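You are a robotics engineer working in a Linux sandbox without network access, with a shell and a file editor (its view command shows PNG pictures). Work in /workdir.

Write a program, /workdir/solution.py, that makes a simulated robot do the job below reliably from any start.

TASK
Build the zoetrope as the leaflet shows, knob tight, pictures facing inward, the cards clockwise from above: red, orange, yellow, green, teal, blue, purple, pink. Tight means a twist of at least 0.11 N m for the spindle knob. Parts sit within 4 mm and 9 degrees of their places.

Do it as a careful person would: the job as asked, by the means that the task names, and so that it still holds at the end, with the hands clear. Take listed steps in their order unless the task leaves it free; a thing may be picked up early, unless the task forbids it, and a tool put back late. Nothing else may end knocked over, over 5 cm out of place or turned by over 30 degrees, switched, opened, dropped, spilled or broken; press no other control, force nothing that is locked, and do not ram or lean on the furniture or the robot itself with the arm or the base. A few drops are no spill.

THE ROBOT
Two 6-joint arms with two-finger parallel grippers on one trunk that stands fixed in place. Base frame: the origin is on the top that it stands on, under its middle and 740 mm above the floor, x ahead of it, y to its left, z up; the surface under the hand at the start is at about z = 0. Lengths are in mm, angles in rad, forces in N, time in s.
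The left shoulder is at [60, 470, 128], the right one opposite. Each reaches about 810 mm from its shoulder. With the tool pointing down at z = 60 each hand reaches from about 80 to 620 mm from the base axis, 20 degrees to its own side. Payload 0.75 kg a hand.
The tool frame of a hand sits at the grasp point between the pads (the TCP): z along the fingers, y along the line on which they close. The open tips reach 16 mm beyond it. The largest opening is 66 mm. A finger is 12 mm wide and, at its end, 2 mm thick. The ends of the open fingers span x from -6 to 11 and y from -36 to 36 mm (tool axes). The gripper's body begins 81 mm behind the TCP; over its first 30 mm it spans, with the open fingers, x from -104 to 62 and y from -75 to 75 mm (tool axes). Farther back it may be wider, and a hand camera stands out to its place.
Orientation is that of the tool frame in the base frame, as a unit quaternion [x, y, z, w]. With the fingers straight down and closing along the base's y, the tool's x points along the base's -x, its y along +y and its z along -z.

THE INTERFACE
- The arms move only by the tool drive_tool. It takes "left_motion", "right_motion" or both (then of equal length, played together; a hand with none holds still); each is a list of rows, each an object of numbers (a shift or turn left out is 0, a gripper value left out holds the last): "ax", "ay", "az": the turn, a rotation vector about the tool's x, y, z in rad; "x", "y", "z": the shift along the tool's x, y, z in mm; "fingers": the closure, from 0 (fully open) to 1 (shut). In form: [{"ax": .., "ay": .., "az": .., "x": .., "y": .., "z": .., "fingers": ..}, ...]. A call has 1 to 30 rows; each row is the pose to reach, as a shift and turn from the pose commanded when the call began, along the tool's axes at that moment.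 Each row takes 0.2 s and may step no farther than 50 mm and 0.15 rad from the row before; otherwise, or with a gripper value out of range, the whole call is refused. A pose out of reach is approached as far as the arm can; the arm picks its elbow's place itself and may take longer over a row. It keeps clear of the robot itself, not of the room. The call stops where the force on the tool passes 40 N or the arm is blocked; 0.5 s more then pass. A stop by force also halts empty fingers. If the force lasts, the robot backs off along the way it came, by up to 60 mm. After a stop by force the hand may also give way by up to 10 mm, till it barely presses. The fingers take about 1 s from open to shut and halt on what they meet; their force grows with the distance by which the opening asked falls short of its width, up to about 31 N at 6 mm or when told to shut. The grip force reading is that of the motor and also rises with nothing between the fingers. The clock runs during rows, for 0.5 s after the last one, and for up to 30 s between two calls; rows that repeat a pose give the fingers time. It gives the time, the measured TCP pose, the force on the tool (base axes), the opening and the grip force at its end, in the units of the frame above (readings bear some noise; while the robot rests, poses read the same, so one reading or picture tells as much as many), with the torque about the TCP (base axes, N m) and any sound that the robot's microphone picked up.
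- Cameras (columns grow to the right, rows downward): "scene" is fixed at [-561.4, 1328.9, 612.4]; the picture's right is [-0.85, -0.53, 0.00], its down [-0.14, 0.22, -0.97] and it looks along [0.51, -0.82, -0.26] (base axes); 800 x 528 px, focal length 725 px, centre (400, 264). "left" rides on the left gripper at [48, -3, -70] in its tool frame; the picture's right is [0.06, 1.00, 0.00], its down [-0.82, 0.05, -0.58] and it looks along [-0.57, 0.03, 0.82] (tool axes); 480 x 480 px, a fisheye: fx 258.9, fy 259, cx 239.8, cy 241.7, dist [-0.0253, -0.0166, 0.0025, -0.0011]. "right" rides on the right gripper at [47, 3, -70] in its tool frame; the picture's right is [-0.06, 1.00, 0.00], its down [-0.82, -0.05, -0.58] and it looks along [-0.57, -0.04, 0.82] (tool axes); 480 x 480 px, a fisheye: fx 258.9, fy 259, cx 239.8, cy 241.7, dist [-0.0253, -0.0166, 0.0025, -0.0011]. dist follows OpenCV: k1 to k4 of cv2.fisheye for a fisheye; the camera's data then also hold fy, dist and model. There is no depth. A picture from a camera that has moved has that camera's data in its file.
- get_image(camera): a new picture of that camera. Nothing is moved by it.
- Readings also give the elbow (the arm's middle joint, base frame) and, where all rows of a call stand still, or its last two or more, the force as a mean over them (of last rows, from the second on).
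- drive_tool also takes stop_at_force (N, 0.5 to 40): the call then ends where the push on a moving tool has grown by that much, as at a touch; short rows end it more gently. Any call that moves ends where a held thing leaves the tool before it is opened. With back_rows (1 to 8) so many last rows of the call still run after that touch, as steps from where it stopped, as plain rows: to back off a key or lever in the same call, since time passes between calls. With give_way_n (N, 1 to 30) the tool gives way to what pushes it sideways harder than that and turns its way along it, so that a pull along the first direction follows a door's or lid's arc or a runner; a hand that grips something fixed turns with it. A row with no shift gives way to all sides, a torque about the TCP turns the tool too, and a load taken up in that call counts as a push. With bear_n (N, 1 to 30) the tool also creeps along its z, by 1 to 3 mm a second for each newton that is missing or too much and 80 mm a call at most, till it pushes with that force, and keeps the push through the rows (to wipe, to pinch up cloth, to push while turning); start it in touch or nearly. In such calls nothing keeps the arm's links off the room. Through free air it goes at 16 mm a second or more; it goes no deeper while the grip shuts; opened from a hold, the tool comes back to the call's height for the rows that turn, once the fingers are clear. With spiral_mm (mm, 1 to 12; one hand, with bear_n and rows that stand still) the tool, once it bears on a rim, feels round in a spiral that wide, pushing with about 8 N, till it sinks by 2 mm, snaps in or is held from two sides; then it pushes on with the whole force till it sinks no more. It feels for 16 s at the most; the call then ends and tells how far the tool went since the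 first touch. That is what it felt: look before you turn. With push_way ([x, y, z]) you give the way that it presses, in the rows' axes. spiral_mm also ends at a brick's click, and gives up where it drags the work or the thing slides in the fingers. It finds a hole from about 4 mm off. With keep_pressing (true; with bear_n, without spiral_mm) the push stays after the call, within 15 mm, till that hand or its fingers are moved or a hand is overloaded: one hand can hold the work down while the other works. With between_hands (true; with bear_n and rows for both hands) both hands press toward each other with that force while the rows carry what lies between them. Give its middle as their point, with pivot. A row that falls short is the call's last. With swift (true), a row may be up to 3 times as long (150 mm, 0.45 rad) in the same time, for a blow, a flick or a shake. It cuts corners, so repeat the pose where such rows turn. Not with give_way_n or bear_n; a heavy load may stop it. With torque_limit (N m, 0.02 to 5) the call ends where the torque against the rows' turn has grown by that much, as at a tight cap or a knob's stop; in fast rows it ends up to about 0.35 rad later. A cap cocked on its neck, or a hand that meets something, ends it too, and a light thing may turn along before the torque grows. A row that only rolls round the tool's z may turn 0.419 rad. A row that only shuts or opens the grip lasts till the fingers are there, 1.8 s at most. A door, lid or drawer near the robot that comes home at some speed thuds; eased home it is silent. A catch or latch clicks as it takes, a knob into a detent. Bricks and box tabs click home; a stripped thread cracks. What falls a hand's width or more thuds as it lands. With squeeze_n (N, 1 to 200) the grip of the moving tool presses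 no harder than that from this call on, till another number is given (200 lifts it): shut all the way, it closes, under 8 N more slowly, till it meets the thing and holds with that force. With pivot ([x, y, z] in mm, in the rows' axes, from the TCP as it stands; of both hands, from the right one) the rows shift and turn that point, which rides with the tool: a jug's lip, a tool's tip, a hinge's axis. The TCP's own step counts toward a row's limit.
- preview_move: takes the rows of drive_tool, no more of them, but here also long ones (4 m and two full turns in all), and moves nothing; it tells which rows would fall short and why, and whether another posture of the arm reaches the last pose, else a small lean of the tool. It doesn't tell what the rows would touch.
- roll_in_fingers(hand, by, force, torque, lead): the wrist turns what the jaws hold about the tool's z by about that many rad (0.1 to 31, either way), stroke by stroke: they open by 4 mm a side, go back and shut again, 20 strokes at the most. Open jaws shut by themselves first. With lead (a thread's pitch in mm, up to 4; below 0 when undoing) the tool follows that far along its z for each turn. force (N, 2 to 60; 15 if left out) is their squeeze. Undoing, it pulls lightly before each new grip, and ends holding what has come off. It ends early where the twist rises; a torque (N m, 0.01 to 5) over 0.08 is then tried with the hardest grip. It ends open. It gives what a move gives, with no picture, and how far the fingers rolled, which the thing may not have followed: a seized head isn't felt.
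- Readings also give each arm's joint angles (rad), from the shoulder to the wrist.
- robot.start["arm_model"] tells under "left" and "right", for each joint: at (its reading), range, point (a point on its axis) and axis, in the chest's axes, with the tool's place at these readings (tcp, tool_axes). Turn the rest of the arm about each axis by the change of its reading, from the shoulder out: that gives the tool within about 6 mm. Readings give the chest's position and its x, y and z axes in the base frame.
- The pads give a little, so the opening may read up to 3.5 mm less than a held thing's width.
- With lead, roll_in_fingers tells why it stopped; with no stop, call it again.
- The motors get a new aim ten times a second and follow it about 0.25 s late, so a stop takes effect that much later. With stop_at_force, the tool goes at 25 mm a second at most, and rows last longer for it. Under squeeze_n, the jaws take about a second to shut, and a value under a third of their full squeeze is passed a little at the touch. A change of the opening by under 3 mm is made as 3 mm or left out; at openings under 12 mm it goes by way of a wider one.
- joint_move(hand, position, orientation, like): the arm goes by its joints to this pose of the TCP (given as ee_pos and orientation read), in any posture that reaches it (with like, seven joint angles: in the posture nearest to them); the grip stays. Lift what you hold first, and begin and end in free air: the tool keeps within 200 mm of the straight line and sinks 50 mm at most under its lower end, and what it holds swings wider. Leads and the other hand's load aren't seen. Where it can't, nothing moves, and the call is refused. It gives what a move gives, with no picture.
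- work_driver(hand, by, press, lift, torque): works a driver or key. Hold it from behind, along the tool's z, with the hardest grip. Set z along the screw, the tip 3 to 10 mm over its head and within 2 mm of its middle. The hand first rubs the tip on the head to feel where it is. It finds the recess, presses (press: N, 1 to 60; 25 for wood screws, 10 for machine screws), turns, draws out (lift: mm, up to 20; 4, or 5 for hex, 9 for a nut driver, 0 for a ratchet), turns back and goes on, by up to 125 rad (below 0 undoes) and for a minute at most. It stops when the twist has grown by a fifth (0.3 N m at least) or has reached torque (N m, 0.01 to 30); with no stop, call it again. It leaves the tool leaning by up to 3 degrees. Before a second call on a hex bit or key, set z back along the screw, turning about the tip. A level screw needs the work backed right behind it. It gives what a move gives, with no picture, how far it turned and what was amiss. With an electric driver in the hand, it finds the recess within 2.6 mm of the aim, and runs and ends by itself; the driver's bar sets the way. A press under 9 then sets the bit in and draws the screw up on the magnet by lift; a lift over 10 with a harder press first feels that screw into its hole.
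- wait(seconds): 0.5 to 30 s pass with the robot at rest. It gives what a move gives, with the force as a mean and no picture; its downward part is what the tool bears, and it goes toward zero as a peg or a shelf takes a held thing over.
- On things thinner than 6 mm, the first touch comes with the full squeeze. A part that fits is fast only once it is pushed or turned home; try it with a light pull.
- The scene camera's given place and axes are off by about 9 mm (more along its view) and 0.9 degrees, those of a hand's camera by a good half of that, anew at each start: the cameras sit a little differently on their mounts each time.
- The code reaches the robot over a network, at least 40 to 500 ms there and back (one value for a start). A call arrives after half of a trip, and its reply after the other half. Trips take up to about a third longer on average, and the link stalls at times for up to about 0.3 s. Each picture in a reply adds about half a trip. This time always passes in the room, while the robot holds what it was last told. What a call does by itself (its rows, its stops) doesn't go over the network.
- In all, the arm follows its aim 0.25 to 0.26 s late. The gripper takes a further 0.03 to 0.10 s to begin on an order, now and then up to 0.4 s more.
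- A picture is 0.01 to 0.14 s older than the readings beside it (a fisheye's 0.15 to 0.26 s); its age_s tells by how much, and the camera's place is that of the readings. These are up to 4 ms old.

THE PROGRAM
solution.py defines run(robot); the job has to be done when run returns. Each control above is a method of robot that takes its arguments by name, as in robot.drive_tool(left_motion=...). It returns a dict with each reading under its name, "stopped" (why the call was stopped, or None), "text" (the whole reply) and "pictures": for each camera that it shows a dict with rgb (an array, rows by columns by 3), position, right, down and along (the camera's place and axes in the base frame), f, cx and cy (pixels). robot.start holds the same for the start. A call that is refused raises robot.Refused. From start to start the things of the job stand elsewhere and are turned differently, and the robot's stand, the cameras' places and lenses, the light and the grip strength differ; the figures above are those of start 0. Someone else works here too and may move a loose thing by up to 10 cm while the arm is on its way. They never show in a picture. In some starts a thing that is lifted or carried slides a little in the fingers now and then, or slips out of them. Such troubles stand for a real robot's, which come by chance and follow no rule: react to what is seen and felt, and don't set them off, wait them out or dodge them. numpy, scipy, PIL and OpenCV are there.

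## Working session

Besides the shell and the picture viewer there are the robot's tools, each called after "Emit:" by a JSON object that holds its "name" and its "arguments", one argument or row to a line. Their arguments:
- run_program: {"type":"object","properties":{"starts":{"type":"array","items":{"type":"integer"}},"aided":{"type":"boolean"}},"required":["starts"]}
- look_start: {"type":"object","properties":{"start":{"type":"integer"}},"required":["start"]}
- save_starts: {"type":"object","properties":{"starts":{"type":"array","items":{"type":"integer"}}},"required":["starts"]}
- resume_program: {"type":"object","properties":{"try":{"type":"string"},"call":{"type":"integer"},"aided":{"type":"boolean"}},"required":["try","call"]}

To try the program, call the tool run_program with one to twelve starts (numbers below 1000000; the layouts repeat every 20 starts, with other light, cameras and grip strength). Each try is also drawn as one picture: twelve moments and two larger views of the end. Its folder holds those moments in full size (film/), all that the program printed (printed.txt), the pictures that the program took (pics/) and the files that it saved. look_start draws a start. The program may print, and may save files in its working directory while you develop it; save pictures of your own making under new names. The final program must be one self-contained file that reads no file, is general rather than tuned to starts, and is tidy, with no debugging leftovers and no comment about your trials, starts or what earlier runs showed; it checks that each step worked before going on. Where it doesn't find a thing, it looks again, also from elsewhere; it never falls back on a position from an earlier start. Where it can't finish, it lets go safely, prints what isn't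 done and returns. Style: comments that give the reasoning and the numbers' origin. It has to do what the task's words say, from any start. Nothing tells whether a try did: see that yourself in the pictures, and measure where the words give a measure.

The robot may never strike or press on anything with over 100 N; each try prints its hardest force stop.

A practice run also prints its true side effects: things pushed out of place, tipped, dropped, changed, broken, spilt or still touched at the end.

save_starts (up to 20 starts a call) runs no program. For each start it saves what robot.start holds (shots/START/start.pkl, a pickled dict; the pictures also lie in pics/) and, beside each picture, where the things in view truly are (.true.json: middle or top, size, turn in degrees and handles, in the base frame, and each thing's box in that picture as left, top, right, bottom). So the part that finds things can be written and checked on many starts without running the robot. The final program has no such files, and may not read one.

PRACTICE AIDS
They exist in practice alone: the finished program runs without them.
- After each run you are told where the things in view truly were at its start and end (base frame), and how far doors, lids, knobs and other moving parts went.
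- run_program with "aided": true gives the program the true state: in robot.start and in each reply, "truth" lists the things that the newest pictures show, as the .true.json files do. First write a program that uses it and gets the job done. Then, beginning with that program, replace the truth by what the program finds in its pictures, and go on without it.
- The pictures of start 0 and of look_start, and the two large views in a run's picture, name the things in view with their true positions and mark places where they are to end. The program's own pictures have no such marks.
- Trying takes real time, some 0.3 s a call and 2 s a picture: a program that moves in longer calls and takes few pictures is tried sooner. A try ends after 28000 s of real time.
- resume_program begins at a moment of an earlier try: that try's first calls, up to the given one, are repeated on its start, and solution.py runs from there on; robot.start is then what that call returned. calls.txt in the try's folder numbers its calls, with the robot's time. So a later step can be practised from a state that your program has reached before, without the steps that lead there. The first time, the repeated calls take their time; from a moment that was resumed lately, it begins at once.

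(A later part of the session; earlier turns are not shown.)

```bash
cd /workdir; cat src/p0_head.py src/p1_view.py
```

```text
"""Builds the zoetrope in the leaflet's order: collar, turntable, knob, then the eight cards.

The arms are soft and their readings are some millimetres and degrees off, so nothing is aimed by
the readings alone. Every hand picture is located on the grid of the kit board. These fixes
calibrate the arm as the job goes on, and the fingers' outline tells where the camera sits on the
hand. All places are kept in the board frame: its origin lies on the table under the board's
middle, x runs across the board away from the robot, y along it to the left, z up.
Lengths are in mm and angles in rad unless a name says otherwise.
"""
import cv2
import numpy as np
from scipy import ndimage
from scipy.spatial.transform import Rotation

DEG = np.pi / 180
UP = np.array([0.0, 0.0, 1.0])

# The kit's sizes, measured in hand pictures that were laid flat by the grid.
BOARD_HALF = np.array([130.0, 340.0])
BOARD_TOP = 7.0
PITCH = 20.0                          # of the printed grid
GRID_PHASE = np.array([0.0, 10.0])    # 12 by 33 cells: a line in the middle across, a cell along
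STAND_HALF, STAND_TOP = 45.0, 25.0
SPINDLE_TOP, SHOULDER_TOP = 83.0, 71.0    # an 8 mm shaft that ends in 12 mm of M6 thread
COLLAR_R, COLLAR_H = 12.0, 16.0
DISC_R, DISC_H = 72.0, 10.0
HUB_R, HUB_H = 15.0, 30.0
KNOB_R, KNOB_H = 13.3, 14.0
SLOT_R, SLOT_HALF = 62.0, 13.0
CARD_HALF, CARD_H, CARD_TOP = 22.0, 80.0, 89.0
HOLDER_HALF, HOLDER_TOP = np.array([7.0, 28.0]), 25.0
DISC_TOP = STAND_TOP + COLLAR_H + DISC_H    # once the turntable is on the spindle


class Trouble(Exception):
    """A step did not work."""


def rot(v):
    """The matrix of a rotation vector."""
    return cv2.Rodrigues(np.asarray(v, float))[0]


def rotvec(R):
    return Rotation.from_matrix(R).as_rotvec()


def about_z(angle):
    return rot(UP * angle)


def unit(v):
    return v / (np.linalg.norm(v, axis=-1, keepdims=True) + 1e-12)


def heading(angle):
    """Level unit vectors at these angles from the board's x."""
    angle = np.asarray(angle, float)
    return np.stack([np.cos(angle), np.sin(angle), 0 * angle], -1)


def wrap(angle, period=2 * np.pi):
    return (angle + period / 2) % period - period / 2


def at_height(p, z):
    return np.array([p[0], p[1], z], float)


def hand_down(yaw, lean=0.0):
    """Tool axes with the fingers down. The camera looks toward heading(yaw); a positive lean
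    swings the fingertips that way too, about the line on which the fingers close."""
    return about_z(yaw) @ np.diag([-1.0, 1.0, -1.0]) @ rot([0, -lean, 0])


def robust_step(J, e, scale, stiffness=0.0, offset=0.0):
    """One Gauss-Newton step that ignores residuals well beyond scale. stiffness pulls each
    parameter, which now lies at offset, back to zero."""
    w = 1 / (1 + (e / scale) ** 2) ** 2
    H = J.T @ (J * w[:, None]) + np.diag(stiffness * np.ones(J.shape[1]) + 1e-9)
    return -np.linalg.solve(H, J.T @ (w * e) + stiffness * offset), H


def jacobian(f, x, step=1e-4):
    f0 = f(x)
    return f0, np.stack([(f(x + d) - f0) / step for d in np.eye(len(x)) * step], -1)


# ---------------------------------------------------------------------------------------------
# Pictures, and where they were taken from
# ---------------------------------------------------------------------------------------------

class View:
    """A fisheye picture with the camera's axes R and place p in some frame."""

    def __init__(self, picture, R=np.eye(3), p=np.zeros(3)):
        self.picture, self.R, self.p = picture, R, p
        self.rgb = np.asarray(picture["rgb"], np.float32)
        self.soft = smooth(self.rgb, 0.7)
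        self.focal = np.array([picture["f"], picture["fy"]], float)
        self.centre = np.array([picture["cx"], picture["cy"]], float)
        self.dist = np.array(picture["dist"], float)
        self.tool = None        # the hand's pose when the picture was taken
        self.located = False    # whether the grid confirmed the camera's pose
        self.fingers = np.zeros(self.rgb.shape[:2], bool)

    def _bend(self, angle):
        a2, k = angle * angle, self.dist
        return angle * (1 + a2 * (k[0] + a2 * (k[1] + a2 * (k[2] + a2 * k[3]))))

    def pixels(self, points, pose=None):
        R, p = pose or (self.R, self.p)
        local = (np.asarray(points, float) - p) @ R
        radius = np.hypot(local[..., 0], local[..., 1]) + 1e-12
        angle = np.minimum(np.arctan2(radius, local[..., 2]), 1.45)
        return local[..., :2] * (self._bend(angle) / radius)[..., None] * self.focal + self.centre

    def own_rays(self, pixels):
        """Lines of sight in the camera's own axes."""
        m = (np.asarray(pixels, float) - self.centre) / self.focal
        radius = np.hypot(m[..., 0], m[..., 1]) + 1e-12
        table = np.linspace(0, 1.45, 600)
        angle = np.interp(radius, self._bend(table), table)
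        return np.concatenate([m * (np.sin(angle) / radius)[..., None], np.cos(angle)[..., None]], -1)

    def rays(self, pixels):
        return self.own_rays(pixels) @ self.R.T

    def on_level(self, pixels, z):
        d = self.rays(pixels)
        return self.p + d * ((z - self.p[2]) / np.minimum(d[..., 2], -1e-3))[..., None]

    def sees(self, points):
        """Whether these points lie inside the lens's circle and are not behind a finger."""
        px = self.pixels(points)
        inside = (np.linalg.norm(px - self.centre, axis=-1) < 262) & (np.abs(px - 239.5) < 237).all(-1)
        index = np.clip(px.round().astype(int), 0, 479)
        return inside & ~self.fingers[index[..., 1], index[..., 0]]

    def colours(self, points):
        return sample(self.rgb, self.pixels(points))


def sample(image, pixels):
    """The image between its pixels, at an array of (column, row)."""
    shape = pixels.shape[:-1]
    flat = pixels.reshape(-1, 2).astype(np.float32)
    padded = np.resize(flat, (-(-len(flat) // 512), 512, 2))    # remap wants a modest 2-D map
    out = cv2.remap(image, padded[..., 0], padded[..., 1], cv2.INTER_LINEAR, borderMode=cv2.BORDER_REPLICATE)
    return out.reshape(-1, *image.shape[2:])[:len(flat)].reshape(shape + image.shape[2:])


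def smooth(image, sigma):
    return cv2.GaussianBlur(image, (0, 0), sigma)


def shrink(mask, size):
    return cv2.erode(mask.astype(np.uint8), np.ones((size, size))) > 0


# Colours are told by the ratios of their channels, which exposure and shadows leave alone.
def is_board(c):
    return (c[..., 1] > 1.12 * c[..., 0]) & (c[..., 1] > 1.02 * c[..., 2]) & (c[..., 1] > 25) \
        & (c[..., 2] > 0.85 * c[..., 0])


def is_table(c):
    return (c[..., 2] > 1.2 * c[..., 0]) & (c[..., 2] > 1.1 * c[..., 1]) & (c[..., 2] > 45)


def is_wood(c):
    return (c[..., 0] > 1.18 * c[..., 2]) & (c[..., 0] > 1.02 * c[..., 1]) & (c[..., 0] < 1.5 * c[..., 1]) \
        & (c[..., 1] > 1.08 * c[..., 2]) & (c[..., 0] > 70)


def ridge_points(level, sigma, strength, allowed):
    """Middles of thin bright lines to a fraction of a pixel, and the directions across them."""
    gx, gy, gxx, gyy, gxy = (ndimage.gaussian_filter(level, sigma, order=order)
                             for order in ((0, 1), (1, 0), (0, 2), (2, 0), (1, 1)))
    root = np.hypot((gxx - gyy) / 2, gxy)
    across, along = (gxx + gyy) / 2 - root, (gxx + gyy) / 2 + root
    angle = 0.5 * np.arctan2(2 * gxy, gxx - gyy) + np.pi / 2
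    nx, ny = np.cos(angle), np.sin(angle)
    t = -(gx * nx + gy * ny) / np.minimum(across, -1e-9)
    ok = allowed & (across < -strength) & (np.abs(along) < -0.4 * across) \
        & (np.abs(t * nx) <= 0.55) & (np.abs(t * ny) <= 0.55)
    rows, cols = np.nonzero(ok)
    normals = np.c_[nx[ok], ny[ok]]
    return np.c_[cols, rows] + t[ok, None] * normals, normals


def fit_grid(view):
    """Refines the view's rough pose on the board's grid, up to whole cells. Returns the axes, the
    place and their covariance (turn, then shift), or None where too little grid shows."""
    board = shrink(is_board(smooth(view.rgb, 1.5)), 5)
    px, normal = ridge_points(np.log(view.rgb.mean(2) + 8), 1.2, 0.008, board)
    if len(px) < 200:
        return None
    ray, beside = view.own_rays(px), view.own_rays(px + normal)

    # The plane through the lens and a grid line holds one of the board's axes: that levels the view.
    planes = unit(np.cross(ray, view.own_rays(px + normal[:, ::-1] * [-1, 1])))
    R = view.R
    for scale in (0.15, 0.1, 0.07, 0.05, 0.05):
        turned = planes @ R.T
        along = (np.abs(turned[:, 1]) < np.abs(turned[:, 0])).astype(int)
        e = turned[np.arange(len(px)), along]
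        R = rot(robust_step(np.cross(turned, np.eye(3)[along]), e, scale, 3.0, rotvec(R @ view.R.T))[0]) @ R
    keep = (np.abs(e) < 0.2) & ((ray @ R.T)[:, 2] < -0.35)
    if keep.sum() < 200:
        return None
    ray, beside, axis = ray[keep], beside[keep], 1 - along[keep]
    each = np.arange(len(axis))

    # The level is good to a degree only, so the height and phase are first read in small patches.
    d = ray @ R.T
    flat, height = d[:, :2] / -d[:, 2:], view.p[2] - BOARD_TOP
    heights = height + np.arange(-25.0, 25.0)
    seeds = []
    for k in np.linspace(0, len(axis) - 1, 16).astype(int):
        reach = np.linalg.norm(flat - flat[k], axis=1) * height
        waves = np.stack([np.exp(2j * np.pi / PITCH * heights[:, None]
                                 * (flat[(reach < 45) & (axis == a), a] - flat[k, a])).sum(1) for a in (0, 1)], 1)
        j = np.abs(waves).prod(1).argmax()
        place = GRID_PHASE - np.angle(waves[j]) * PITCH / (2 * np.pi) - heights[j] * flat[k]
        seeds.append((np.abs(waves[j]).prod(), at_height(place, heights[j] + BOARD_TOP), reach))
    seeds.sort(key=lambda seed: -seed[0])

    # From a patch the fit grows outward; its residuals are pixels from the nearest grid line.
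    best, level = None, R
    for _, p, reach in [(0, view.p, seeds[0][2])] + seeds[:4]:
        R = view.R if best is None else level
        for radius, scale in ((45, 2), (45, 1), (65, 1), (90, 1), (130, 1), (190, 1), (280, 1), (900, 0.7),
                              (900, 0.5), (900, 0.5)):
            d, d2 = ray @ R.T, beside @ R.T
            t = (BOARD_TOP - p[2]) / d[:, 2]
            hit = p[axis] + d[each, axis] * t
            per_pixel = np.abs(p[axis] + d2[each, axis] * (BOARD_TOP - p[2]) / d2[:, 2] - hit) + 1e-6
            slope = np.eye(3)[axis]
            slope[:, 2] = -d[each, axis] / d[:, 2]
            J = np.c_[np.cross(d * t[:, None], slope), slope] / per_pixel[:, None]
            e = wrap(hit - GRID_PHASE[axis], PITCH) / per_pixel
            step, H = robust_step(J[reach < radius], e[reach < radius], scale, np.repeat([2e3, 0.01], 3))
            R, p = rot(step[:3]) @ R, p + step[3:]
        share = (np.abs(e) < 0.7).mean()
        if best is None or share > best[0]:
            best = (share, R, p, H, min(((np.abs(e) < 0.7) & (axis == a)).sum() for a in (0, 1)))
        if share > 0.85:
            break
    share, R, p, H, fewest = best
    if share < 0.6 or fewest < 60:
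        return None
    p = at_height(view.p[:2] + wrap(p[:2] - view.p[:2], PITCH), p[2])
    return R, p, np.linalg.inv(H)    # as if each point were a pixel off: neighbours err together


def settle_cell(view, expected, spread):
    """Moves the view by whole cells to where the board's outline fits the picture: no green
    outside it, no table inside it. Where no edge shows, the expected place decides."""
    colour = smooth(view.rgb, 1.5)
    ground = []
    for mask in (is_board(colour), is_table(colour)):
        rows, cols = np.nonzero(shrink(mask, 5)[::3, ::3])
        px = 3.0 * np.c_[cols, rows]
        ground.append(view.on_level(px[view.rays(px)[:, 2] < -0.45], BOARD_TOP)[:, :2])
    weight = np.linalg.inv(spread + np.eye(2) * 4)
    span = np.clip(np.round(4 * np.sqrt(np.diag(spread) + 4) / PITCH), 1, 12).astype(int)
    costs = {}
    for i in range(-span[0], span[0] + 1):
        for j in range(-span[1], span[1] + 1):
            shift = PITCH * np.array([i, j])
            wrong = (np.abs(ground[0] + shift) > BOARD_HALF + 2).any(1).sum() \
                + (np.abs(ground[1] + shift) < BOARD_HALF - 3).all(1).sum()
            off = view.p[:2] + shift - expected[:2]
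            costs[i, j] = wrong + 2 * off @ weight @ off
    view.p = view.p + at_height(PITCH * np.array(min(costs, key=costs.get)), 0)


# The outline of the +y finger in the tool frame, with y counted from its inner face at the tip:
# the two corners of the tip, the far inner edge's root, and two points on the near outer edge.
# Triangulated from hand pictures at several openings.
FINGER = np.array([[6.86, -0.07, 15.55], [-1.51, -0.10, 15.55], [-26.45, 6.94, -52.41],
                   [7.87, 1.02, 17.66], [17.91, 23.0, -32.55]])
TIP = np.array([2.7, 0.0, 15.55])    # the middle between the fingertips


def finger_outline(view, mount, width):
    """Pixels along both fingers' outlines and the directions that lead out of the fingers."""
    pixels, normals = [], []
    for side in (1, -1):
        corners = (FINGER + [0, width / 2, 0]) * [1, side, 1]
        for a, b, t, sign in ((0, 1, np.linspace(0.15, 0.85, 8), 1), (1, 2, np.linspace(0.04, 0.92, 24), 1),
                              (3, 4, np.linspace(0.06, 0.85, 16), -1)):
            points = corners[a] + t[:, None] * (corners[b] - corners[a])
            px = view.pixels(points, mount)
            along = unit(view.pixels(points + 0.001 * (corners[b] - corners[a]), mount) - px)
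            pixels.append(px)
            normals.append(along[:, ::-1] * [-1, 1] * side * sign)
    return np.vstack(pixels), np.vstack(normals)


def finger_mask(view, mount, width):
    """The part of the picture that the fingers hide."""
    mask = np.zeros(view.rgb.shape[:2], np.uint8)
    for side in (1, -1):
        corners = (FINGER + [0, width / 2, 0]) * [1, side, 1]
        t = np.linspace(0, 1, 10)[:, None]
        edge = view.pixels(np.vstack([corners[4] + t * (corners[3] - corners[4]), corners[0],
                                      corners[1] + t * (corners[2] - corners[1])]), mount)
        rim = 240 + side * 260
        edge = np.vstack([[rim, edge[0, 1] + 10], edge, [edge[-1, 0], 500], [rim, 500]])
        cv2.fillPoly(mask, [edge.round().astype(np.int32)], 1)
    return cv2.dilate(mask, np.ones((5, 5))) > 0


def strongest_edges(level, pixels, normals, reach):
    """Along each normal, the pixel where the level rises most steeply, and that rise."""
    t = np.arange(-reach - 1, reach + 1.01, 0.5)
    profile = sample(level, pixels[:, None] + t[:, None] * normals[:, None])
    rise = profile[:, 2:] - profile[:, :-2]
    k, each = rise[:, 1:-1].argmax(1) + 1, np.arange(len(pixels))
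    a, b, c = rise[each, k - 1], rise[each, k], rise[each, k + 1]
    fine = np.clip(0.5 * (a - c) / np.minimum(a - 2 * b + c, -1e-6), -1, 1)
    return pixels + (t[k + 1] + 0.5 * fine)[:, None] * normals, np.where((b >= a) & (b >= c), b, 0)


def fit_mount(shots, nominal):
    """The camera's axes and place in the tool frame, from (view, opening) pairs of the empty hand.
    The stated mount is off by some 4 mm and 6 mrad on each axis."""
    def mount(x):
        return rot(x[3:] * 1e-3) @ nominal[0], nominal[1] + x[:3]

    levels = [smooth(view.rgb.mean(2), 0.8) for view, _ in shots]
    view, width = shots[0]
    root, sideways = np.sqrt(levels[0] + 4), np.arange(-11.0, 11.1)
    tries = []
    for dx in np.arange(-12, 12.1, 1.5):
        for dz in np.arange(-14, 14.1, 2):
            px, normal = finger_outline(view, mount(np.array([dx, 0, dz, 0, 0, 0])), width)
            slope = finger_outline(view, mount(np.array([dx, 1, dz, 0, 0, 0])), width)[0] - px
            px = px + sideways[:, None, None] * slope
            contrast = np.clip(sample(root, px + 3 * normal) - sample(root, px - 3 * normal), -2, 2).sum(1)
            tries.append((contrast.max(), dx, sideways[contrast.argmax()], dz))
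    x = np.array(max(tries)[1:] + (0, 0, 0))
    for reach in (8, 5, 3, 2, 2):
        seen = []
        for (view, width), level in zip(shots, levels):
            px, normal = finger_outline(view, mount(x), width)
            edge, rise = strongest_edges(level, px, normal, reach)
            seen.append((view, width, edge, normal, rise > 4))

        def residuals(y):    # in half pixels, the scatter of an edge point
            return np.hstack([2 * ((finger_outline(v, mount(y), w)[0] - edge) * normal).sum(1)[ok]
                              for v, w, edge, normal, ok in seen])

        for _ in range(3):
            e, J = jacobian(residuals, x)
            x = x + robust_step(J, e, 1.5 * reach, np.repeat([4.0, 6.0], 3) ** -2, x)[0]
    if (np.abs(e) < 1.5).sum() < 50 * len(shots):
        raise Trouble("the fingers' outline is not found in the hand picture")
    return mount(x)
```

```bash
cd /workdir; cat src/p2_parts.py src/p3_arm.py
```

```text
# ---------------------------------------------------------------------------------------------
# The parts in the pictures
# ---------------------------------------------------------------------------------------------
# A part's edges are an array of rows (point, tangent, outward) in its own frame; outward leads off
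# the face that the edge bounds. Its pose is (place, axes).

def ring(radius, z, count=36, outward=1):
    out = heading(np.arange(count) * 2 * np.pi / count)
    return np.stack([radius * out + z * UP, np.cross(UP, out), outward * out], 1)


def line(a, b, outward, count):
    a, b = np.array(a, float), np.array(b, float)
    return np.array([[a + t * (b - a), unit(b - a), outward] for t in (np.arange(count) + 0.5) / count])


def placed(edges, pose):
    edges = edges @ pose[1].T
    edges[:, 0] += pose[0]
    return edges


def first_edges(view, edges, reach):
    """Scans each edge from its face outward, reach pixels to either side, for the first clear change
    of colour. Returns the pixels found, the directions scanned, and where there was any."""
    px = view.pixels(edges[:, 0])
    normal = unit(view.pixels(edges[:, 0] + 0.01 * edges[:, 1]) - px)[:, ::-1] * [-1, 1]
    normal *= np.sign(((view.pixels(edges[:, 0] + 0.01 * edges[:, 2]) - px) * normal).sum(1))[:, None]
    t = np.arange(-reach - 1, reach + 1.01, 0.5)
    scan = px[:, None] + t[:, None] * normal[:, None]
    profile = sum(sample(view.soft, scan + k * normal[:, None, ::-1] * [-1, 1]) for k in (-1, 0, 1)) / 3
    change = np.linalg.norm(profile[:, 2:] - profile[:, :-2], axis=2)
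    a, b, c = change[:, :-2], change[:, 1:-1], change[:, 2:]
    peak = (b >= a) & (b > c) & (b > np.maximum(0.35 * change.max(1, keepdims=True), 4))
    k, each = peak.argmax(1), np.arange(len(px))
    a, b, c = a[each, k], b[each, k], c[each, k]
    offset = t[k + 2] + 0.25 * (a - c) / np.minimum(a - 2 * b + c, -1e-6)
    return px + offset[:, None] * normal, normal, peak.any(1)


def fit_edges(views, model, spread, reaches=(6, 4, 3, 2)):
    """The parameters for which the edges model(x, view) lie on those of the pictures. They start at
    zero and may be off by spread. Also returns the share of the edges in view that was found."""
    x, stiffness = np.zeros(len(spread)), np.asarray(spread, float) ** -2
    for reach in reaches:
        seen, total = [], 0
        for view in views:
            edges = model(x, view)
            px, normal, found = first_edges(view, edges, reach)
            shown = view.sees(edges[:, 0])
            seen.append((view, px, normal, found & shown))
            total += shown.sum()

        def residuals(y):    # in pixels, since neighbouring edge points err together
            return np.hstack([((v.pixels(model(y, v)[:, 0]) - px) * normal).sum(1)[ok] for v, px, normal, ok in seen])

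        for _ in range(3):
            e, J = jacobian(residuals, x)
            x = x + robust_step(J, e, reach / 2, stiffness, x)[0]
    return x, (np.abs(e) < 1).sum() / max(total, 12)


def fit_part(views, edges, pose, shift, turn, reaches=(6, 4, 3, 2)):
    """Refines a part's pose, which may be off by shift along and by turn about each axis."""
    def moved(x):
        return pose[0] + x[:3], rot(x[3:]) @ pose[1]

    spread = np.maximum(np.r_[shift * np.ones(3), turn * np.ones(3)], 1e-5)
    x, share = fit_edges(views, lambda x, view: placed(edges, moved(x)), spread, reaches)
    return moved(x), share


def slot_edges(radius=62.0, half=13.0, gap=1.7, z=6.0):
    one = np.vstack([line([radius + s * gap, 1 - half, z], [radius + s * gap, half - 1, z], [-s, 0, 0], 5) for s in (1, -1)]
                    + [line([radius - 0.8, s * half, z], [radius + 0.8, s * half, z], [0, -s, 0], 2) for s in (1, -1)])
    return np.vstack([one @ about_z(k * np.pi / 4).T for k in range(8)])


# ---------------------------------------------------------------------------------------------
# The arms
# ---------------------------------------------------------------------------------------------

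MOVING_JOINTS = [0, 1, 3, 4, 5, 6]    # the third of the seven listed joints is fixed
# Where a joint comes to rest from its command after it has moved up and down its range: friction
# holds it back, and the shoulder and elbow sag. Read off slow sweeps of each joint.
REST_RISING = np.array([-2.0, 2.0, 1.0, -1.5, -2.0, -3.0]) * 1e-3
REST_FALLING = np.array([2.0, 30.0, 11.0, 1.5, 2.0, 3.0]) * 1e-3
FULL_OPENING = 66.0


class Calibration:
    """A Kalman filter for what lies between the joint readings and the camera's true pose: the
    base's place and turn on the board, and for each arm six joint offsets, the sag of shoulder
    and elbow, and the error of the stated camera mount (shift, turn)."""
    SLOTS = {"left": slice(4, 18), "right": slice(18, 32)}

    def __init__(self):
        arm = [0.03] * 6 + [0.01] * 2 + [4.0] * 3 + [0.006] * 3
        self.x = np.array([-330.0] + [0.0] * 31)    # the board lies within the arms' reach, ahead
        self.P = np.diag(np.array([70.0, 70.0, 2.0, 0.1] + arm + arm) ** 2)


class Arm:
    """One arm. Poses are (place, axes) of the tool in the board frame."""

    def __init__(self, robot, hand, calibration):
        self.robot, self.hand, self.calibration = robot, hand, calibration
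        start = robot.start
        model, chest = start["arm_model"][hand], np.array(start["chest position"])
        self.q_model = np.array(model["at"])[MOVING_JOINTS]
        self.limits = np.array(model["range"])[MOVING_JOINTS]
        self.points = np.array(model["point"])[MOVING_JOINTS] + chest
        self.axes = unit(np.array(model["axis"])[MOVING_JOINTS])
        self.tcp = np.array(model["tcp"]) + chest
        self.tool_axes = Rotation.from_matrix(np.array(model["tool_axes"]).T).as_matrix()
        picture = start["pictures"][hand]
        tool = Rotation.from_quat(start[hand + "_orientation"]).as_matrix()
        camera = Rotation.from_matrix(np.c_[picture["right"], picture["down"], picture["along"]]).as_matrix()
        self.stated_mount = (tool.T @ camera, tool.T @ (np.array(picture["position"]) - start[hand + "_ee_pos"]))
        self.mount = self.stated_mount
        self.note(start)
        self.slack = (REST_RISING + REST_FALLING) / 2    # reading minus command, as far as known
        self.last_fix = self.q

    # --- kinematics ---

    def _chain(self, q):
        """The tool's place and axes in the base frame, and their Jacobian."""
        R, shift, axes, points = np.eye(3), np.zeros(3), [], []
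        for axis, point, angle in zip(self.axes, self.points, q - self.q_model):
            axes.append(R @ axis)
            points.append(R @ point + shift)
            turn = rot(axis * angle)
            shift, R = shift + R @ (point - turn @ point), R @ turn
        p = R @ self.tcp + shift
        return p, R @ self.tool_axes, np.hstack([np.cross(axes, p - np.array(points)), axes]).T

    def _camera(self, q, x):
        own = x[Calibration.SLOTS[self.hand]]
        lever = -self._chain(q)[2][2]
        p, R, _ = self._chain(q + own[:6] + np.array([0, own[6] * lever[1] / 500, own[7] * lever[2] / 300, 0, 0, 0]))
        base = about_z(x[3])
        return base @ R @ rot(own[11:]) @ self.stated_mount[0], x[:3] + base @ (p + R @ (self.stated_mount[1] + own[8:11]))

    def _tool(self, camera):
        R = camera[0] @ self.mount[0].T
        return camera[1] - R @ self.mount[1], R

    def pose(self, q=None):
        """The true pose at these joint readings, by default the latest."""
        return self._tool(self._camera(self.q if q is None else q, self.calibration.x))

    def joints_for(self, pose, q):
        """The readings near q at which the tool truly has this pose, or None if out of reach."""
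        base = about_z(self.calibration.x[3])
        for _ in range(40):
            p, R = self.pose(q)
            error = np.r_[base.T @ (pose[0] - p), base.T @ rotvec(pose[1] @ R.T)]
            step = np.linalg.solve(self._chain(q)[2], error)
            q = q + step / max(1, np.abs(step).max() / 0.3)
            if np.abs(step).max() < 2e-5:
                return q if q[2] > 0.1 else None    # short of the straight elbow, where it is stiff
        return None

    def reaches(self, pose, margin=0.1):
        """The joints for this pose if all keep a margin to their limits, else None."""
        shoulder = self.shoulder()
        out = np.arctan2(pose[0][1] - shoulder[1], pose[0][0] - shoulder[0])
        yaw = np.arctan2(-pose[1][0, 1], pose[1][1, 1])
        q = self.joints_for(pose, np.array([out * self.axes[0, 2], 0.2, 1.3, 0, 1.6,
                                            wrap(out - yaw) * self.axes[0, 2]]))
        if q is None:
            return None
        q[5] = wrap(q[5])
        return q if ((q > self.limits[:, 0] + margin) & (q < self.limits[:, 1] - margin)).all() else None

    def shoulder(self):
        x = self.calibration.x
        return x[:3] + about_z(x[3]) @ self.points[1]

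    def outward(self, place):
        """The heading from the shoulder to this place."""
        return np.arctan2(*(np.asarray(place)[:2] - self.shoulder()[:2])[::-1])

    # --- sensing ---

    def note(self, reply):
        self.q = np.array(reply[self.hand + "_joint angles"])[MOVING_JOINTS]
        self.width = reply[self.hand + "_grip_width"]
        self.force = np.array(reply[self.hand + "_ft_force"])
        self.reply = reply

    def look(self, picture=None):
        """A picture with its pose in the board frame; a good fix also improves the calibration."""
        if picture is None:
            self.wait(0.5)    # the picture lags the readings, and the joints creep after a move
            picture = self.robot.get_image(camera=self.hand)["pictures"][self.hand]
        cal = self.calibration
        view = View(picture, *self._camera(self.q, cal.x))
        view.fingers = finger_mask(view, self.mount, self.width)
        expected = (view.R, view.p)

        def change(x):
            R, p = self._camera(self.q, x)
            return np.r_[rotvec(R @ expected[0].T), p - expected[1]]

        fix = fit_grid(view)
        if fix is not None:
            # The joint offsets wander by a mrad or so with posture and load.
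            offsets = np.arange(6) + Calibration.SLOTS[self.hand].start
            cal.P[offsets, offsets] += 3e-4 ** 2 + 2e-3 ** 2 * np.abs(self.q - self.last_fix).max()
            self.last_fix = self.q
            H = jacobian(change, cal.x, 1e-5)[1]
            # The encoders count in steps of 1.5 mrad, a scatter of 0.45 mrad.
            noise = fix[2] + H[:, offsets] @ H[:, offsets].T * 6e-4 ** 2 + np.diag([5e-4] * 3 + [0.1] * 3) ** 2
            S = H @ cal.P @ H.T + noise
            view.R, view.p = fix[:2]
            settle_cell(view, expected[1], S[3:5, 3:5])
            surprise = np.r_[rotvec(view.R @ expected[0].T), view.p - expected[1]]
            gain = cal.P @ H.T @ np.linalg.inv(S)
            cal.x = cal.x + gain @ surprise
            cal.P = cal.P - gain @ S @ gain.T
            view.located = True
        view.tool = self._tool((view.R, view.p))
        return view

    # --- moving ---

    def wait(self, seconds):
        before = self.q
        self.note(self.robot.wait(seconds=seconds))
        self.slack = self.slack + self.q - before

    def _path(self, goals, stride):
        """Joint readings, one for each row, along straight lines through the goal poses."""
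        path, q, (p0, R0) = [], self.q, self.pose()
        for p1, R1 in goals:
            end = self.reaches((p1, R1), 0.02)
            if end is None:
                raise Trouble(f"the {self.hand} arm does not reach {np.round(p1)}")
            # The wrist goes the way round that keeps it inside its range.
            yaw = (end[0] - q[0] - end[5] + q[5]) * self.axes[0, 2]
            swing = rotvec(R0.T @ about_z(-yaw) @ R1)
            n = max(np.linalg.norm(p1 - p0) / stride, (abs(yaw) + np.linalg.norm(swing)) / 0.11)
            t = np.linspace(0, 1, int(1.2 * n) + 2)[1:]
            for s in t - 0.15 * np.sin(2 * np.pi * t) / np.pi / 2:    # eased, against overshoot
                q = self.joints_for((p0 + s * (p1 - p0), about_z(s * yaw) @ R0 @ rot(s * swing)), q)
                if q is None:
                    raise Trouble(f"the {self.hand} arm has no way to {np.round(p1)}")
                path.append(q)
            p0, R0 = p1, R1
        return path

    def _rows(self, commands, opening):
        p0, R0, _ = self._chain(self.q - self.slack)
        rows = []
        for command in commands:
            p, R, _ = self._chain(command)
            row = dict(zip(("x", "y", "z", "ax", "ay", "az"), np.r_[R0.T @ (p - p0), rotvec(R0.T @ R)].tolist()))
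            if opening is not None:
                row["fingers"] = float(np.clip(1 - opening / FULL_OPENING, 0, 1))
            rows.append(row)
        return rows

    def drive(self, rows, **options):
        self.note(self.robot.drive_tool(**{self.hand + "_motion": rows}, **options))
        return self.reply["stopped"]

    def move(self, *goals, stride=28.0, opening=None, **options):
        """Goes through the goal poses at stride mm a row. Each joint's command leads it by what
        friction will hold back. Returns why it stopped early, or None."""
        path = self._path(goals, stride)
        while path:
            part, path = path[:30], path[30:]
            commands, slack, turned, before = [], self.slack, self.q, self.q
            for q in part:
                moved = np.abs(q - turned) > 1e-3
                rest = np.where(moved, np.where(q > turned, REST_RISING, REST_FALLING), slack)
                slack = slack + np.clip(rest - slack, -0.02, 0.02) if q is not part[-1] else rest
                turned = np.where(moved, q, turned)
                commands.append(turned - slack)
            stopped = self.drive(self._rows(commands, opening), **options)
            if stopped:
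                self.slack = slack
                return stopped
            # A joint that did move sits at the end of its play; one that did not has taken up the command.
            self.slack = np.clip(self.q - commands[-1], REST_RISING - 2e-3, REST_FALLING + 2e-3)
            self.slack = np.where(np.abs(self.q - before) > 4e-3, (self.slack + slack) / 2, self.slack)
        return None

    def grip(self, opening, squeeze=200):
        self.drive([{"fingers": float(np.clip(1 - opening / FULL_OPENING, 0, 1))}], squeeze_n=squeeze)
        return self.width
```

```bash
cd /workdir; cat devhook.py dev.py ecommon.py mont.py; for f in e1 e2 e3 e4 e5 e6 e7; do echo "#### $f"; cat $f.py; done
```

```text
# ======== DEV ONLY ========
import pickle, os, time, traceback, glob
np.set_printoptions(precision=1, suppress=True, linewidth=200)
class Spy:
    def __init__(s, robot): s.r = robot; s.start = robot.start; s.Refused = robot.Refused; s.n = 0; s.npic = 0; s.truth = {}; s.t = 0; s.eat(robot.start)
    def eat(s, r):
        for t in r.get('truth') or []: s.truth[t['name']] = t
        s.t = r.get('time_s', s.t)
    def __getattr__(s, name):
        if name.startswith('__') or name == 'r': raise AttributeError(name)
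        def call(**k):
            r = getattr(s.r, name)(**k); s.n += 1; s.eat(r)
            if name == 'get_image': s.npic += 1
            extra = [l for l in r['text'].split('\n') if not l.startswith(('time_s', 'left_', 'right_', 'chest', 'left joints', 'right joints', 'taken'))]
            if extra or r['stopped']: print('    [%d %s %.0fs]' % (s.n, name, s.t), r['stopped'] or '', ' | '.join(extra)[:400])
            return r
        return call
    def __getstate__(s): return dict(n=s.n, truth=s.truth, t=s.t, npic=s.npic)
    def __setstate__(s, d): s.__dict__.update(d)
VIEWS = []
_look = Arm.look
def _devlook(self, picture=None):
    v = _look(self, picture)
    fs = sorted(glob.glob('pics/*_%s.png' % self.hand), key=lambda f: int(os.path.basename(f).split('_')[0]))
    v.id = len(VIEWS)
    VIEWS.append(dict(id=v.id, hand=self.hand, file=os.path.abspath(fs[-1 if picture is None else 0]) if fs else None, R=v.R, p=v.p, tool=v.tool, located=v.located, mount=self.mount, width=self.width, n=self.robot.n, pred=self.pose(), q=self.q, truth=dict(self.robot.truth), tag=getattr(self, 'tag', '')))
    pickle.dump(VIEWS, open('views.pkl', 'wb'))
    return v
Arm.look = _devlook
def tilt(R): return np.degrees(np.r_[R[0, 2], R[1, 2], np.arctan2(-R[0, 1], R[1, 1])])
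def checkpoint(obj, spy, name):
    def conv(o):
        if isinstance(o, (Arm, Calibration)) or type(o).__name__ in ('Job', 'Spy', 'Part', 'Card', 'Grip'):
            if id(o) in memo: return ('ref', memo[id(o)])
            memo[id(o)] = len(memo); k = memo[id(o)]
            d = o.__getstate__() if isinstance(o, Spy) else o.__dict__
            return ('obj', k, type(o).__name__, {a: conv(b) for a, b in d.items() if a != 'reply'})
        if isinstance(o, View): return ('val', None)
        if isinstance(o, dict): return ('dict', {a: conv(b) for a, b in o.items()})
        if isinstance(o, list): return ('list', [conv(b) for b in o])
        return ('val', o)
    memo = {}
    pickle.dump(conv(obj), open('ck_%s.pkl' % name, 'wb')); print('CHECKPOINT', name, 'call', spy.n, 't', spy.t)
def restore(path, robot):
    memo = {}
    def conv(t):
        if t[0] == 'ref': return memo[t[1]]
        if t[0] == 'obj':
            o = object.__new__(globals()[t[2]]); memo[t[1]] = o
            o.__dict__.update({a: conv(b) for a, b in t[3].items()})
            if t[2] == 'Spy': o.__dict__.update(r=robot, start=robot.start, Refused=robot.Refused)
            if t[2] == 'Arm': o.reply = robot.start
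            return o
        if t[0] == 'dict': return {a: conv(b) for a, b in t[1].items()}
        if t[0] == 'list': return [conv(b) for b in t[1]]
        return t[1]
    return conv(pickle.load(open(path, 'rb')))
import json,numpy as np,cv2,pickle,glob,os,re
from PIL import Image
def load(f):
    f=f.replace('.png','').replace('.json','')
    d=json.load(open(f+'.json')); d={k:(np.array(v) if isinstance(v,list) else v) for k,v in d.items()}
    d['rgb']=np.array(Image.open(f+'.png').convert('RGB')); return d
def truth(i):
    t={}
    for c in ('scene','left','right'):
        for th in json.load(open(f'/workdir/shots/{i%20}/pics/000_{c}.true.json'))['things']: t[th['name']]=th
    return t
def save(ims,out,cols=3,scale=1):
    ims=[np.dstack([i]*3) if i.ndim==2 else i for i in ims]
    ims=[np.clip(i,0,255).astype(np.uint8) for i in ims]
    if scale!=1: ims=[cv2.resize(i,None,fx=scale,fy=scale,interpolation=cv2.INTER_CUBIC if scale>1 else cv2.INTER_AREA) for i in ims]
    h=max(i.shape[0] for i in ims);w=max(i.shape[1] for i in ims);rows=(len(ims)+cols-1)//cols
    M=np.zeros((h*rows,w*min(cols,len(ims)),3),np.uint8)
    for k,i in enumerate(ims): M[(k//cols)*h:(k//cols)*h+i.shape[0],(k%cols)*w:(k%cols)*w+i.shape[1]]=i
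    Image.fromarray(M).save(out)
def views(run):
    import lib
    out=[]
    for d in pickle.load(open(f'/workdir/runs/{run}/views.pkl','rb')):
        v=lib.View(load(d['file']),d['R'],d['p']); v.tool=d['tool']; v.located=d['located']; v.d=d
        v.fingers=lib.finger_mask(v,d['mount'],d['width']); out.append(v)
    return out
def gam(im,g=.65): return (255*(np.clip(im,0,255)/255)**g).astype(np.uint8)
def rectify(v,c,ex,ey,half,res,g=.6,tick=10):
    a=np.arange(-half[0],half[0],res); b=np.arange(-half[1],half[1],res)
    X=np.array(c,float)+a[None,:,None]*np.array(ex)+b[:,None,None]*np.array(ey)
    u=v.pixels(X).astype(np.float32)
    im=cv2.remap(gam(v.rgb,g),u[...,0],u[...,1],cv2.INTER_CUBIC)
    if tick:
      for k in range(-int(half[0]//tick)*tick,int(half[0]),tick):
        x=int((k+half[0])/res); cv2.line(im,(x,0),(x,8),(255,255,0)); cv2.putText(im,str(k),(x-8,20),0,.35,(255,255,0))
      for k in range(-int(half[1]//tick)*tick,int(half[1]),tick):
        x=int((k+half[1])/res); cv2.line(im,(0,x),(8,x),(255,255,0)); cv2.putText(im,str(k),(10,x+4),0,.35,(255,255,0))
    return im
def crop(v,box=(120,40,360,280),S=2,g=.65,marks=(),label=None):
    im=cv2.resize(gam(v.rgb[box[1]:box[3],box[0]:box[2]],g),None,fx=S,fy=S,interpolation=cv2.INTER_CUBIC)
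    for k,X in enumerate(marks):
        for u in v.pixels(np.reshape(X,(-1,3))): cv2.circle(im,tuple(((u-box[:2]+.5)*S).astype(int).tolist()),1,[(255,0,0),(255,255,0),(0,255,255),(255,0,255)][k%4],-1)
    cv2.putText(im,str(v.d['id'])+' '+str(v.d['tag']) if label is None else str(label),(3,14),0,.5,(255,255,0))
    return im
class Job: pass
def helpers(j):
    robot=j.robot; o=j.o
    T=lambda n:np.array(robot.truth[n]['centre'])-o
    def go(a,p,Rm,look=True,**k):
        s=a.move((np.array(p,float),Rm),**k); pr=a.pose()
        v=a.look() if look else None; t=v.tool if look else pr
        print(a.hand,'goal',np.array(p,float),'err',t[0]-p,np.degrees(rotvec(t[1]@Rm.T)),'pred',pr[0]-p,look and v.located,'F',a.force,'w',a.width,'id',look and v.id)
        return v
    return T,go
DISC_E=np.vstack([ring(71.9,0,48),slot_edges(62.05,13.17,1.63,0)])
def disc(v,c,yaw):
    p,s=fit_part([v],DISC_E,(at_height(c,48.7),about_z(yaw)),[3,3,1],[.02,.02,.05]); 
    return p[0],np.arctan2(p[1][1,0],p[1][0,0]),s,tilt(p[1])
import sys
from PIL import Image
def mont(files,out,cols,scale=1):
    ims=[Image.open(f).convert('RGB') for f in files]
    w=max(i.width for i in ims);h=max(i.height for i in ims)
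    rows=(len(ims)+cols-1)//cols
    M=Image.new('RGB',(w*cols,h*rows))
    for k,i in enumerate(ims): M.paste(i,((k%cols)*w,(k//cols)*h))
    if scale!=1: M=M.resize((int(M.width*scale),int(M.height*scale)),Image.LANCZOS)
    M.save(out)
if __name__=='__main__':
    mont(sys.argv[4:],sys.argv[1],int(sys.argv[2]),float(sys.argv[3]))
#### e1
class Job: pass
def run(robot):
    robot=Spy(robot); j=Job(); j.robot=robot
    cal=Calibration(); L=j.left=Arm(robot,'left',cal); R=j.right=Arm(robot,'right',cal)
    o=np.r_[robot.truth['zoetrope kit board']['centre'][:2],0]; j.o=o
    T=lambda n:np.array(robot.truth[n]['centre'])-o
    def go(a,p,Rm,look=True,**k):
        s=a.move((np.array(p,float),Rm),**k); pr=a.pose()
        v=a.look() if look else None; t=v.tool if look else pr
        print(a.hand,'goal',np.array(p,float),'err',t[0]-p,np.degrees(rotvec(t[1]@Rm.T)),'pred',pr[0]-p,look and v.located,'F',a.force,'w',a.width,'id',look and v.id)
        return v
    shots={}
    for a in(L,R):
        v=a.look(robot.start['pictures'][a.hand]); shots[a.hand]=[(v,a.width)]; print(v.located,v.p+o-v.picture['position'],cal.x[:4])
    for a,ps in((L,[([-20,200,200],0,40),([-60,300,200],-60,20)]),(R,[([0,-60,200],40,40),([-100,-60,190],120,20)])):
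        for p,y,w in ps: shots[a.hand].append((go(a,p,hand_down(y*DEG),opening=w),a.width))
        a.mount=fit_mount(shots[a.hand],a.stated_mount); print(a.mount[1]-a.stated_mount[1],1e3*rotvec(a.mount[0]@a.stated_mount[0].T),cal.x[Calibration.SLOTS[a.hand]][8:]*np.repeat([1,1e3],3))
    c=T('bearing collar'); H=hand_down(60*DEG)
    go(R,c+[0,0,70],H,opening=50); go(R,c+[0,0,30],H,stride=10)
    go(R,c+[0,0,12]-H@[2.7,0,0],H,stride=5)
    print(R.grip(0,15)); R.look()
    go(R,at_height(c,130),H)
    s=T('spindle stand'); g=H@[2.7,0,0]
    go(R,at_height(s,135)-g,H)
    for z in(115,110,106): go(R,at_height(s,z)-g,H,stride=4)
    checkpoint(j,robot,'a')
    for z in(98,90,80): go(R,at_height(s,z)-g,H,stride=4,stop_at_force=10)
    go(R,at_height(s,47)-g,H,stride=5,stop_at_force=10)
    print(R.grip(45)); go(R,at_height(s,130),H)
    go(R,[-120,-200,200],hand_down(0),look=False)
    checkpoint(j,robot,'b')
    t=T('slotted turntable'); lean=25*DEG
    H=hand_down(L.outward(t),lean)
    go(L,t+[0,0,90],H,opening=60); go(L,t+[0,0,40],H,stride=10)
    go(L,at_height(t,24)-H@TIP,H,stride=5)
    print(L.grip(0)); L.look()
    go(L,at_height(t,110)-H@TIP,H,stride=15)
    H=hand_down(L.outward(s),lean)
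    for z in(125,112,105): go(L,at_height(s,z)-H@TIP,H,stride=15 if z>120 else 4)
    checkpoint(j,robot,'c')
    for z in(95,85): go(L,at_height(s,z)-H@TIP,H,stride=4,stop_at_force=10)
    go(L,at_height(s,58)-H@TIP,H,stride=5,stop_at_force=10)
    print(L.grip(55)); go(L,at_height(s,130)-H@TIP,H)
    go(L,[-100,280,200],hand_down(0),look=False)
    go(R,at_height(s,150),hand_down(55*DEG))
    checkpoint(j,robot,'d')
#### e2
def run(robot):
    j=restore('/workdir/runs/006_start11/ck_d.pkl',robot); robot=j.robot; L,R=j.left,j.right
    T,go=helpers(j)
    k=T('spindle knob'); H=hand_down(0)
    go(R,at_height(k,150),H,opening=45,look=False)
    go(R,at_height(k,70),H); go(R,at_height(k,40),H,stride=8); go(R,at_height(k,24.5),H,stride=4)
    print(R.grip(0,15)); R.look(); print(T('spindle knob')-R.pose()[0])
    go(R,at_height(k,140),H)
    s=T('spindle stand'); H=hand_down(55*DEG)
    go(R,at_height(s,140),H,look=False)
    for z in(120,110,105): go(R,at_height(s,z),H,stride=4); print(T('spindle knob'),T('spindle stand'))
    checkpoint(j,robot,'e')
    R.drive([{}]*8,bear_n=4); v=R.look(); print(v.tool[0],T('spindle knob'),R.force,v.id)
    checkpoint(j,robot,'f')
    for i in range(5):
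        r=robot.roll_in_fingers(hand='right',by=[6.3,31,31,31,31][i],force=15,torque=0.13,lead=1.0); R.note(r); print(r['text'][:1500] if i==0 else '')
        v=R.look(); print(v.tool[0],tilt(v.tool[1]),robot.truth['spindle knob'],robot.truth['slotted turntable']['yaw'],R.force,R.width,v.id)
        checkpoint(j,robot,'g%d'%i)
        if 'twist' in r['text'] and i>1: break
#### e3
def run(robot):
    j=restore('/workdir/runs/007_start11/ck_f.pkl',robot); robot=j.robot; L,R=j.left,j.right
    T,go=helpers(j)
    print(R.limits, R.axes)
    def st(tag):
        k=robot.truth['spindle knob']
        print(tag,'t',robot.t,'q6 %.3f'%R.q[5],'pose',R.pose()[0],'tq',np.array(R.reply['right_torque'])*1000,'F',R.force,'w',R.width,R.reply['right_finger_force'],k['centre'],k['yaw'],robot.truth['slotted turntable']['yaw'],robot.truth['spindle stand']['yaw'])
    def turn(a,step=0.35,**o):
        n=int(np.ceil(abs(a)/step)); return R.drive([{'az':a*(i+1)/n} for i in range(n)],**o)
    sg=1
    q0=R.q[5]; turn(0.3); sg=np.sign(R.q[5]-q0); st('a')
    for i in range(11):
        s=turn(2.6-sg*R.q[5],torque_limit=0.08); st('fwd')
        if s or i%3==0: v=R.look(); st('look %d'%v.id)
        if s: break
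        R.grip(38); turn(-2.6-sg*R.q[5],0.41); st('back')
        z=R.pose()[0]; R.grip(0,10)
        checkpoint(j,robot,'h%d'%i)
    checkpoint(j,robot,'i')
#### e4
def run(robot):
    j=restore('/workdir/runs/008_start11/ck_h6.pkl',robot); robot=j.robot; L,R=j.left,j.right
    T,go=helpers(j)
    S=dict(cmd=-2.6)
    def st(tag,n=3):
        k=robot.truth['spindle knob']; tq=[R.reply['right_torque'][2]]
        for i in range(n): R.wait(0.5); tq.append(R.reply['right_torque'][2])
        print(tag,'q6 %.3f lag %.1f'%(R.q[5],1e3*(S['cmd']-R.q[5])),'pose',R.pose()[0],'tq',np.array(tq)*1000,'w',R.width,R.reply['right_finger_force'],k['centre'],k['yaw'],'tt',robot.truth['slotted turntable']['yaw'],robot.truth['slotted turntable']['foot_top_z'],robot.truth['spindle stand']['yaw'],robot.truth['spindle stand']['tilt'])
    def turn(a,step=0.35,**o):
        n=int(np.ceil(abs(a)/step)); S['cmd']+=a; return R.drive([{'az':a*(i+1)/n} for i in range(n)],**o)
    def place(q6):
        R.grip(40)
        s=T('spindle stand')
        yaw=R.outward(s)-q6
        R.move((at_height(s,104),R.pose()[1]),stride=8); R.move((at_height(s,104),hand_down(yaw))); v=R.look()
        go(R,at_height(s,96),hand_down(yaw),stride=3); go(R,at_height(s,90),hand_down(yaw),stride=3)
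        S['cmd']=R.q[5]
    place(-2.6); R.grip(0,200); st('start')
    for i in range(2):
        s=turn(2.5,0.1,torque_limit=0.06); st('t',0)
        if s: break
    checkpoint(j,robot,'j')
    for rep in range(3):
        place(0); R.grip(0,200); st('grip')
        for i in range(8): turn(0.02 if i<6 else 0.04,0.02); st('hard')
    R.grip(40); st('open'); s=T('spindle stand')
    go(R,at_height(s,130),R.pose()[1]); go(R,at_height(s,170)+[-20,-30,0],hand_down(55*DEG))
    checkpoint(j,robot,'k')
#### e5
def run(robot):
    j=restore('/workdir/runs/010_start11/ck_k.pkl',robot); robot=j.robot; L,R=j.left,j.right
    T,go=helpers(j)
    v=R.look(); c,yaw,s,t=disc(v,T('spindle stand'),robot.truth['slotted turntable']['yaw']*DEG); print(c,yaw/DEG,s)
    k=T('orange picture card'); H=hand_down(90*DEG); g=H@TIP
    go(R,at_height(k,170),H,opening=24)
    go(R,at_height(k,110)-g,H,stride=10); go(R,at_height(k,96)-g,H,stride=4); go(R,at_height(k,72)-g,H,stride=4)
    print(R.grip(0,200)); v=R.look(); print(v.tool[0]+v.tool[1]@TIP,tilt(v.tool[1]),robot.truth['orange picture card'])
    go(R,at_height(k,105)-g,H,stride=5); go(R,at_height(k,140)-g,H)
    print(robot.truth['orange picture card'])
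    phi=yaw+np.round((315*DEG-yaw)/(45*DEG))*45*DEG; p=c+62.05*heading(phi); H=hand_down(phi+90*DEG); g=H@TIP
    go(R,at_height(p,140)-g,H)
    go(L,[-90,110,120],hand_down(-50*DEG,45*DEG),opening=66)
    go(R,at_height(p,125)-g,H,stride=4); go(R,at_height(p,118)-g,H,stride=3); L.look()
    print(robot.truth['orange picture card'],p+j.o,phi/DEG)
    j.c,j.yaw,j.phi=c,yaw,phi
    checkpoint(j,robot,'l')
    R.drive([{}]*8,bear_n=3); v=R.look(); print(v.tool[0]+v.tool[1]@TIP,tilt(v.tool[1]),R.force,v.id,robot.truth['orange picture card']); L.look()
    checkpoint(j,robot,'m')
#### e6
def run(robot):
    j=restore('/workdir/runs/011_start11/ck_l.pkl',robot); robot=j.robot; L,R=j.left,j.right
    T,go=helpers(j)
    c,yaw,phi=j.c,j.yaw,j.phi
    p=c+62.05*heading(phi); H=hand_down(phi+90*DEG); g=H@TIP
    go(R,at_height(p,165)-g,H); go(L,[-20,60,140],hand_down(-50*DEG,55*DEG))
    go(L,[-100,200,200],hand_down(0),look=False)
    for dr,dt,sp in((1,0,0),(2,0,0),(-1,0,0),(-2,0,0),(0,2,0),(0,-3,0),(3,0,0),(2.5,0,3),(-2,2,3)):
        v=go(R,at_height(p,135)-g,H,stride=8); c,yaw,s,t=disc(v,c,yaw); phi=yaw+np.round((phi-yaw)/(45*DEG))*45*DEG
        p=c+62.05*heading(phi); H=hand_down(phi+90*DEG); g=H@TIP
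        aim=p+dr*heading(phi)+dt*heading(phi+90*DEG)
        R.move((at_height(aim,124)-g,H),stride=4);R.move((at_height(aim,116)-g,H),stride=3); v=R.look(); c,yaw,s,t=disc(v,c,yaw)
        def rep(v):
            tab=v.tool[0]+v.tool[1]@(TIP+[0.9,0,62]); print('   tab r,t,z',(tab-p)@about_z(phi)+[0,0,48.7],'tilt',tilt(v.tool[1]),'F',R.force,robot.truth['orange picture card']['foot_top_z'],robot.truth['orange picture card']['tilt'],'disc',disc(v,c,yaw),v.id)
        print('TRY',dr,dt,sp); rep(v)
        R.drive([{}]*8,bear_n=3,**(dict(spiral_mm=sp) if sp else {})); rep(R.look())
#### e7
def run(robot):
    robot=Spy(robot); j=Job(); j.robot=robot
    cal=Calibration(); L=j.left=Arm(robot,'left',cal); R=j.right=Arm(robot,'right',cal)
    o=np.r_[robot.truth['zoetrope kit board']['centre'][:2],0]; j.o=o
    T,go=helpers(j); shots={}
    for a in(L,R):
        a.tag='start'; v=a.look(robot.start['pictures'][a.hand]); shots[a.hand]=[(v,a.width)]
    for a,ps in((L,[([-20,170,190],-40,40),([-50,210,200],0,66),([-60,300,200],-60,20)]),(R,[([100,-230,200],0,66),([0,-40,180],50,20),([-70,-205,200],0,66),([-120,-80,200],-90,40)])):
        a.tag='survey'
        for p,y,w in ps: shots[a.hand].append((go(a,p,hand_down(y*DEG),opening=w),a.width))
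        a.mount=fit_mount(shots[a.hand],a.stated_mount)
    def pre(a,goals):
        qs=[a.reaches(g) for g in goals]
        if any(q is None for q in qs): return 'noIK'
        return robot.r.preview_move(**{a.hand+'_motion':a._rows([q-a.slack for q in qs],None)})['text']
    c=T('bearing collar'); ok=[]
    for y in range(-120,240,30):
        t=pre(R,[(at_height(c,150),hand_down(y*DEG)),(at_height(c,c[2]+10),hand_down(y*DEG))]); print('collar',c+o,y,t[:150])
        if t.startswith('every'): ok.append(y)
    for n,ys in(('bearing collar',ok),('spindle knob',[180 if T('spindle knob')[0]>100 else 0])):
        c=T(n); y=min(ys,key=lambda y:abs(y)+(0 if y%180==0 else 100)); H=hand_down(y*DEG); R.tag=n
        R.move((at_height(R.pose()[0],170),R.pose()[1]),(at_height(c,170),H),opening=42)
        go(R,at_height(T(n),125),H); go(R,at_height(T(n),T(n)[2]+(45 if n[0]=='b' else 95)),H,stride=12)
        R.move((at_height(c,170),H))
    print('done')
```

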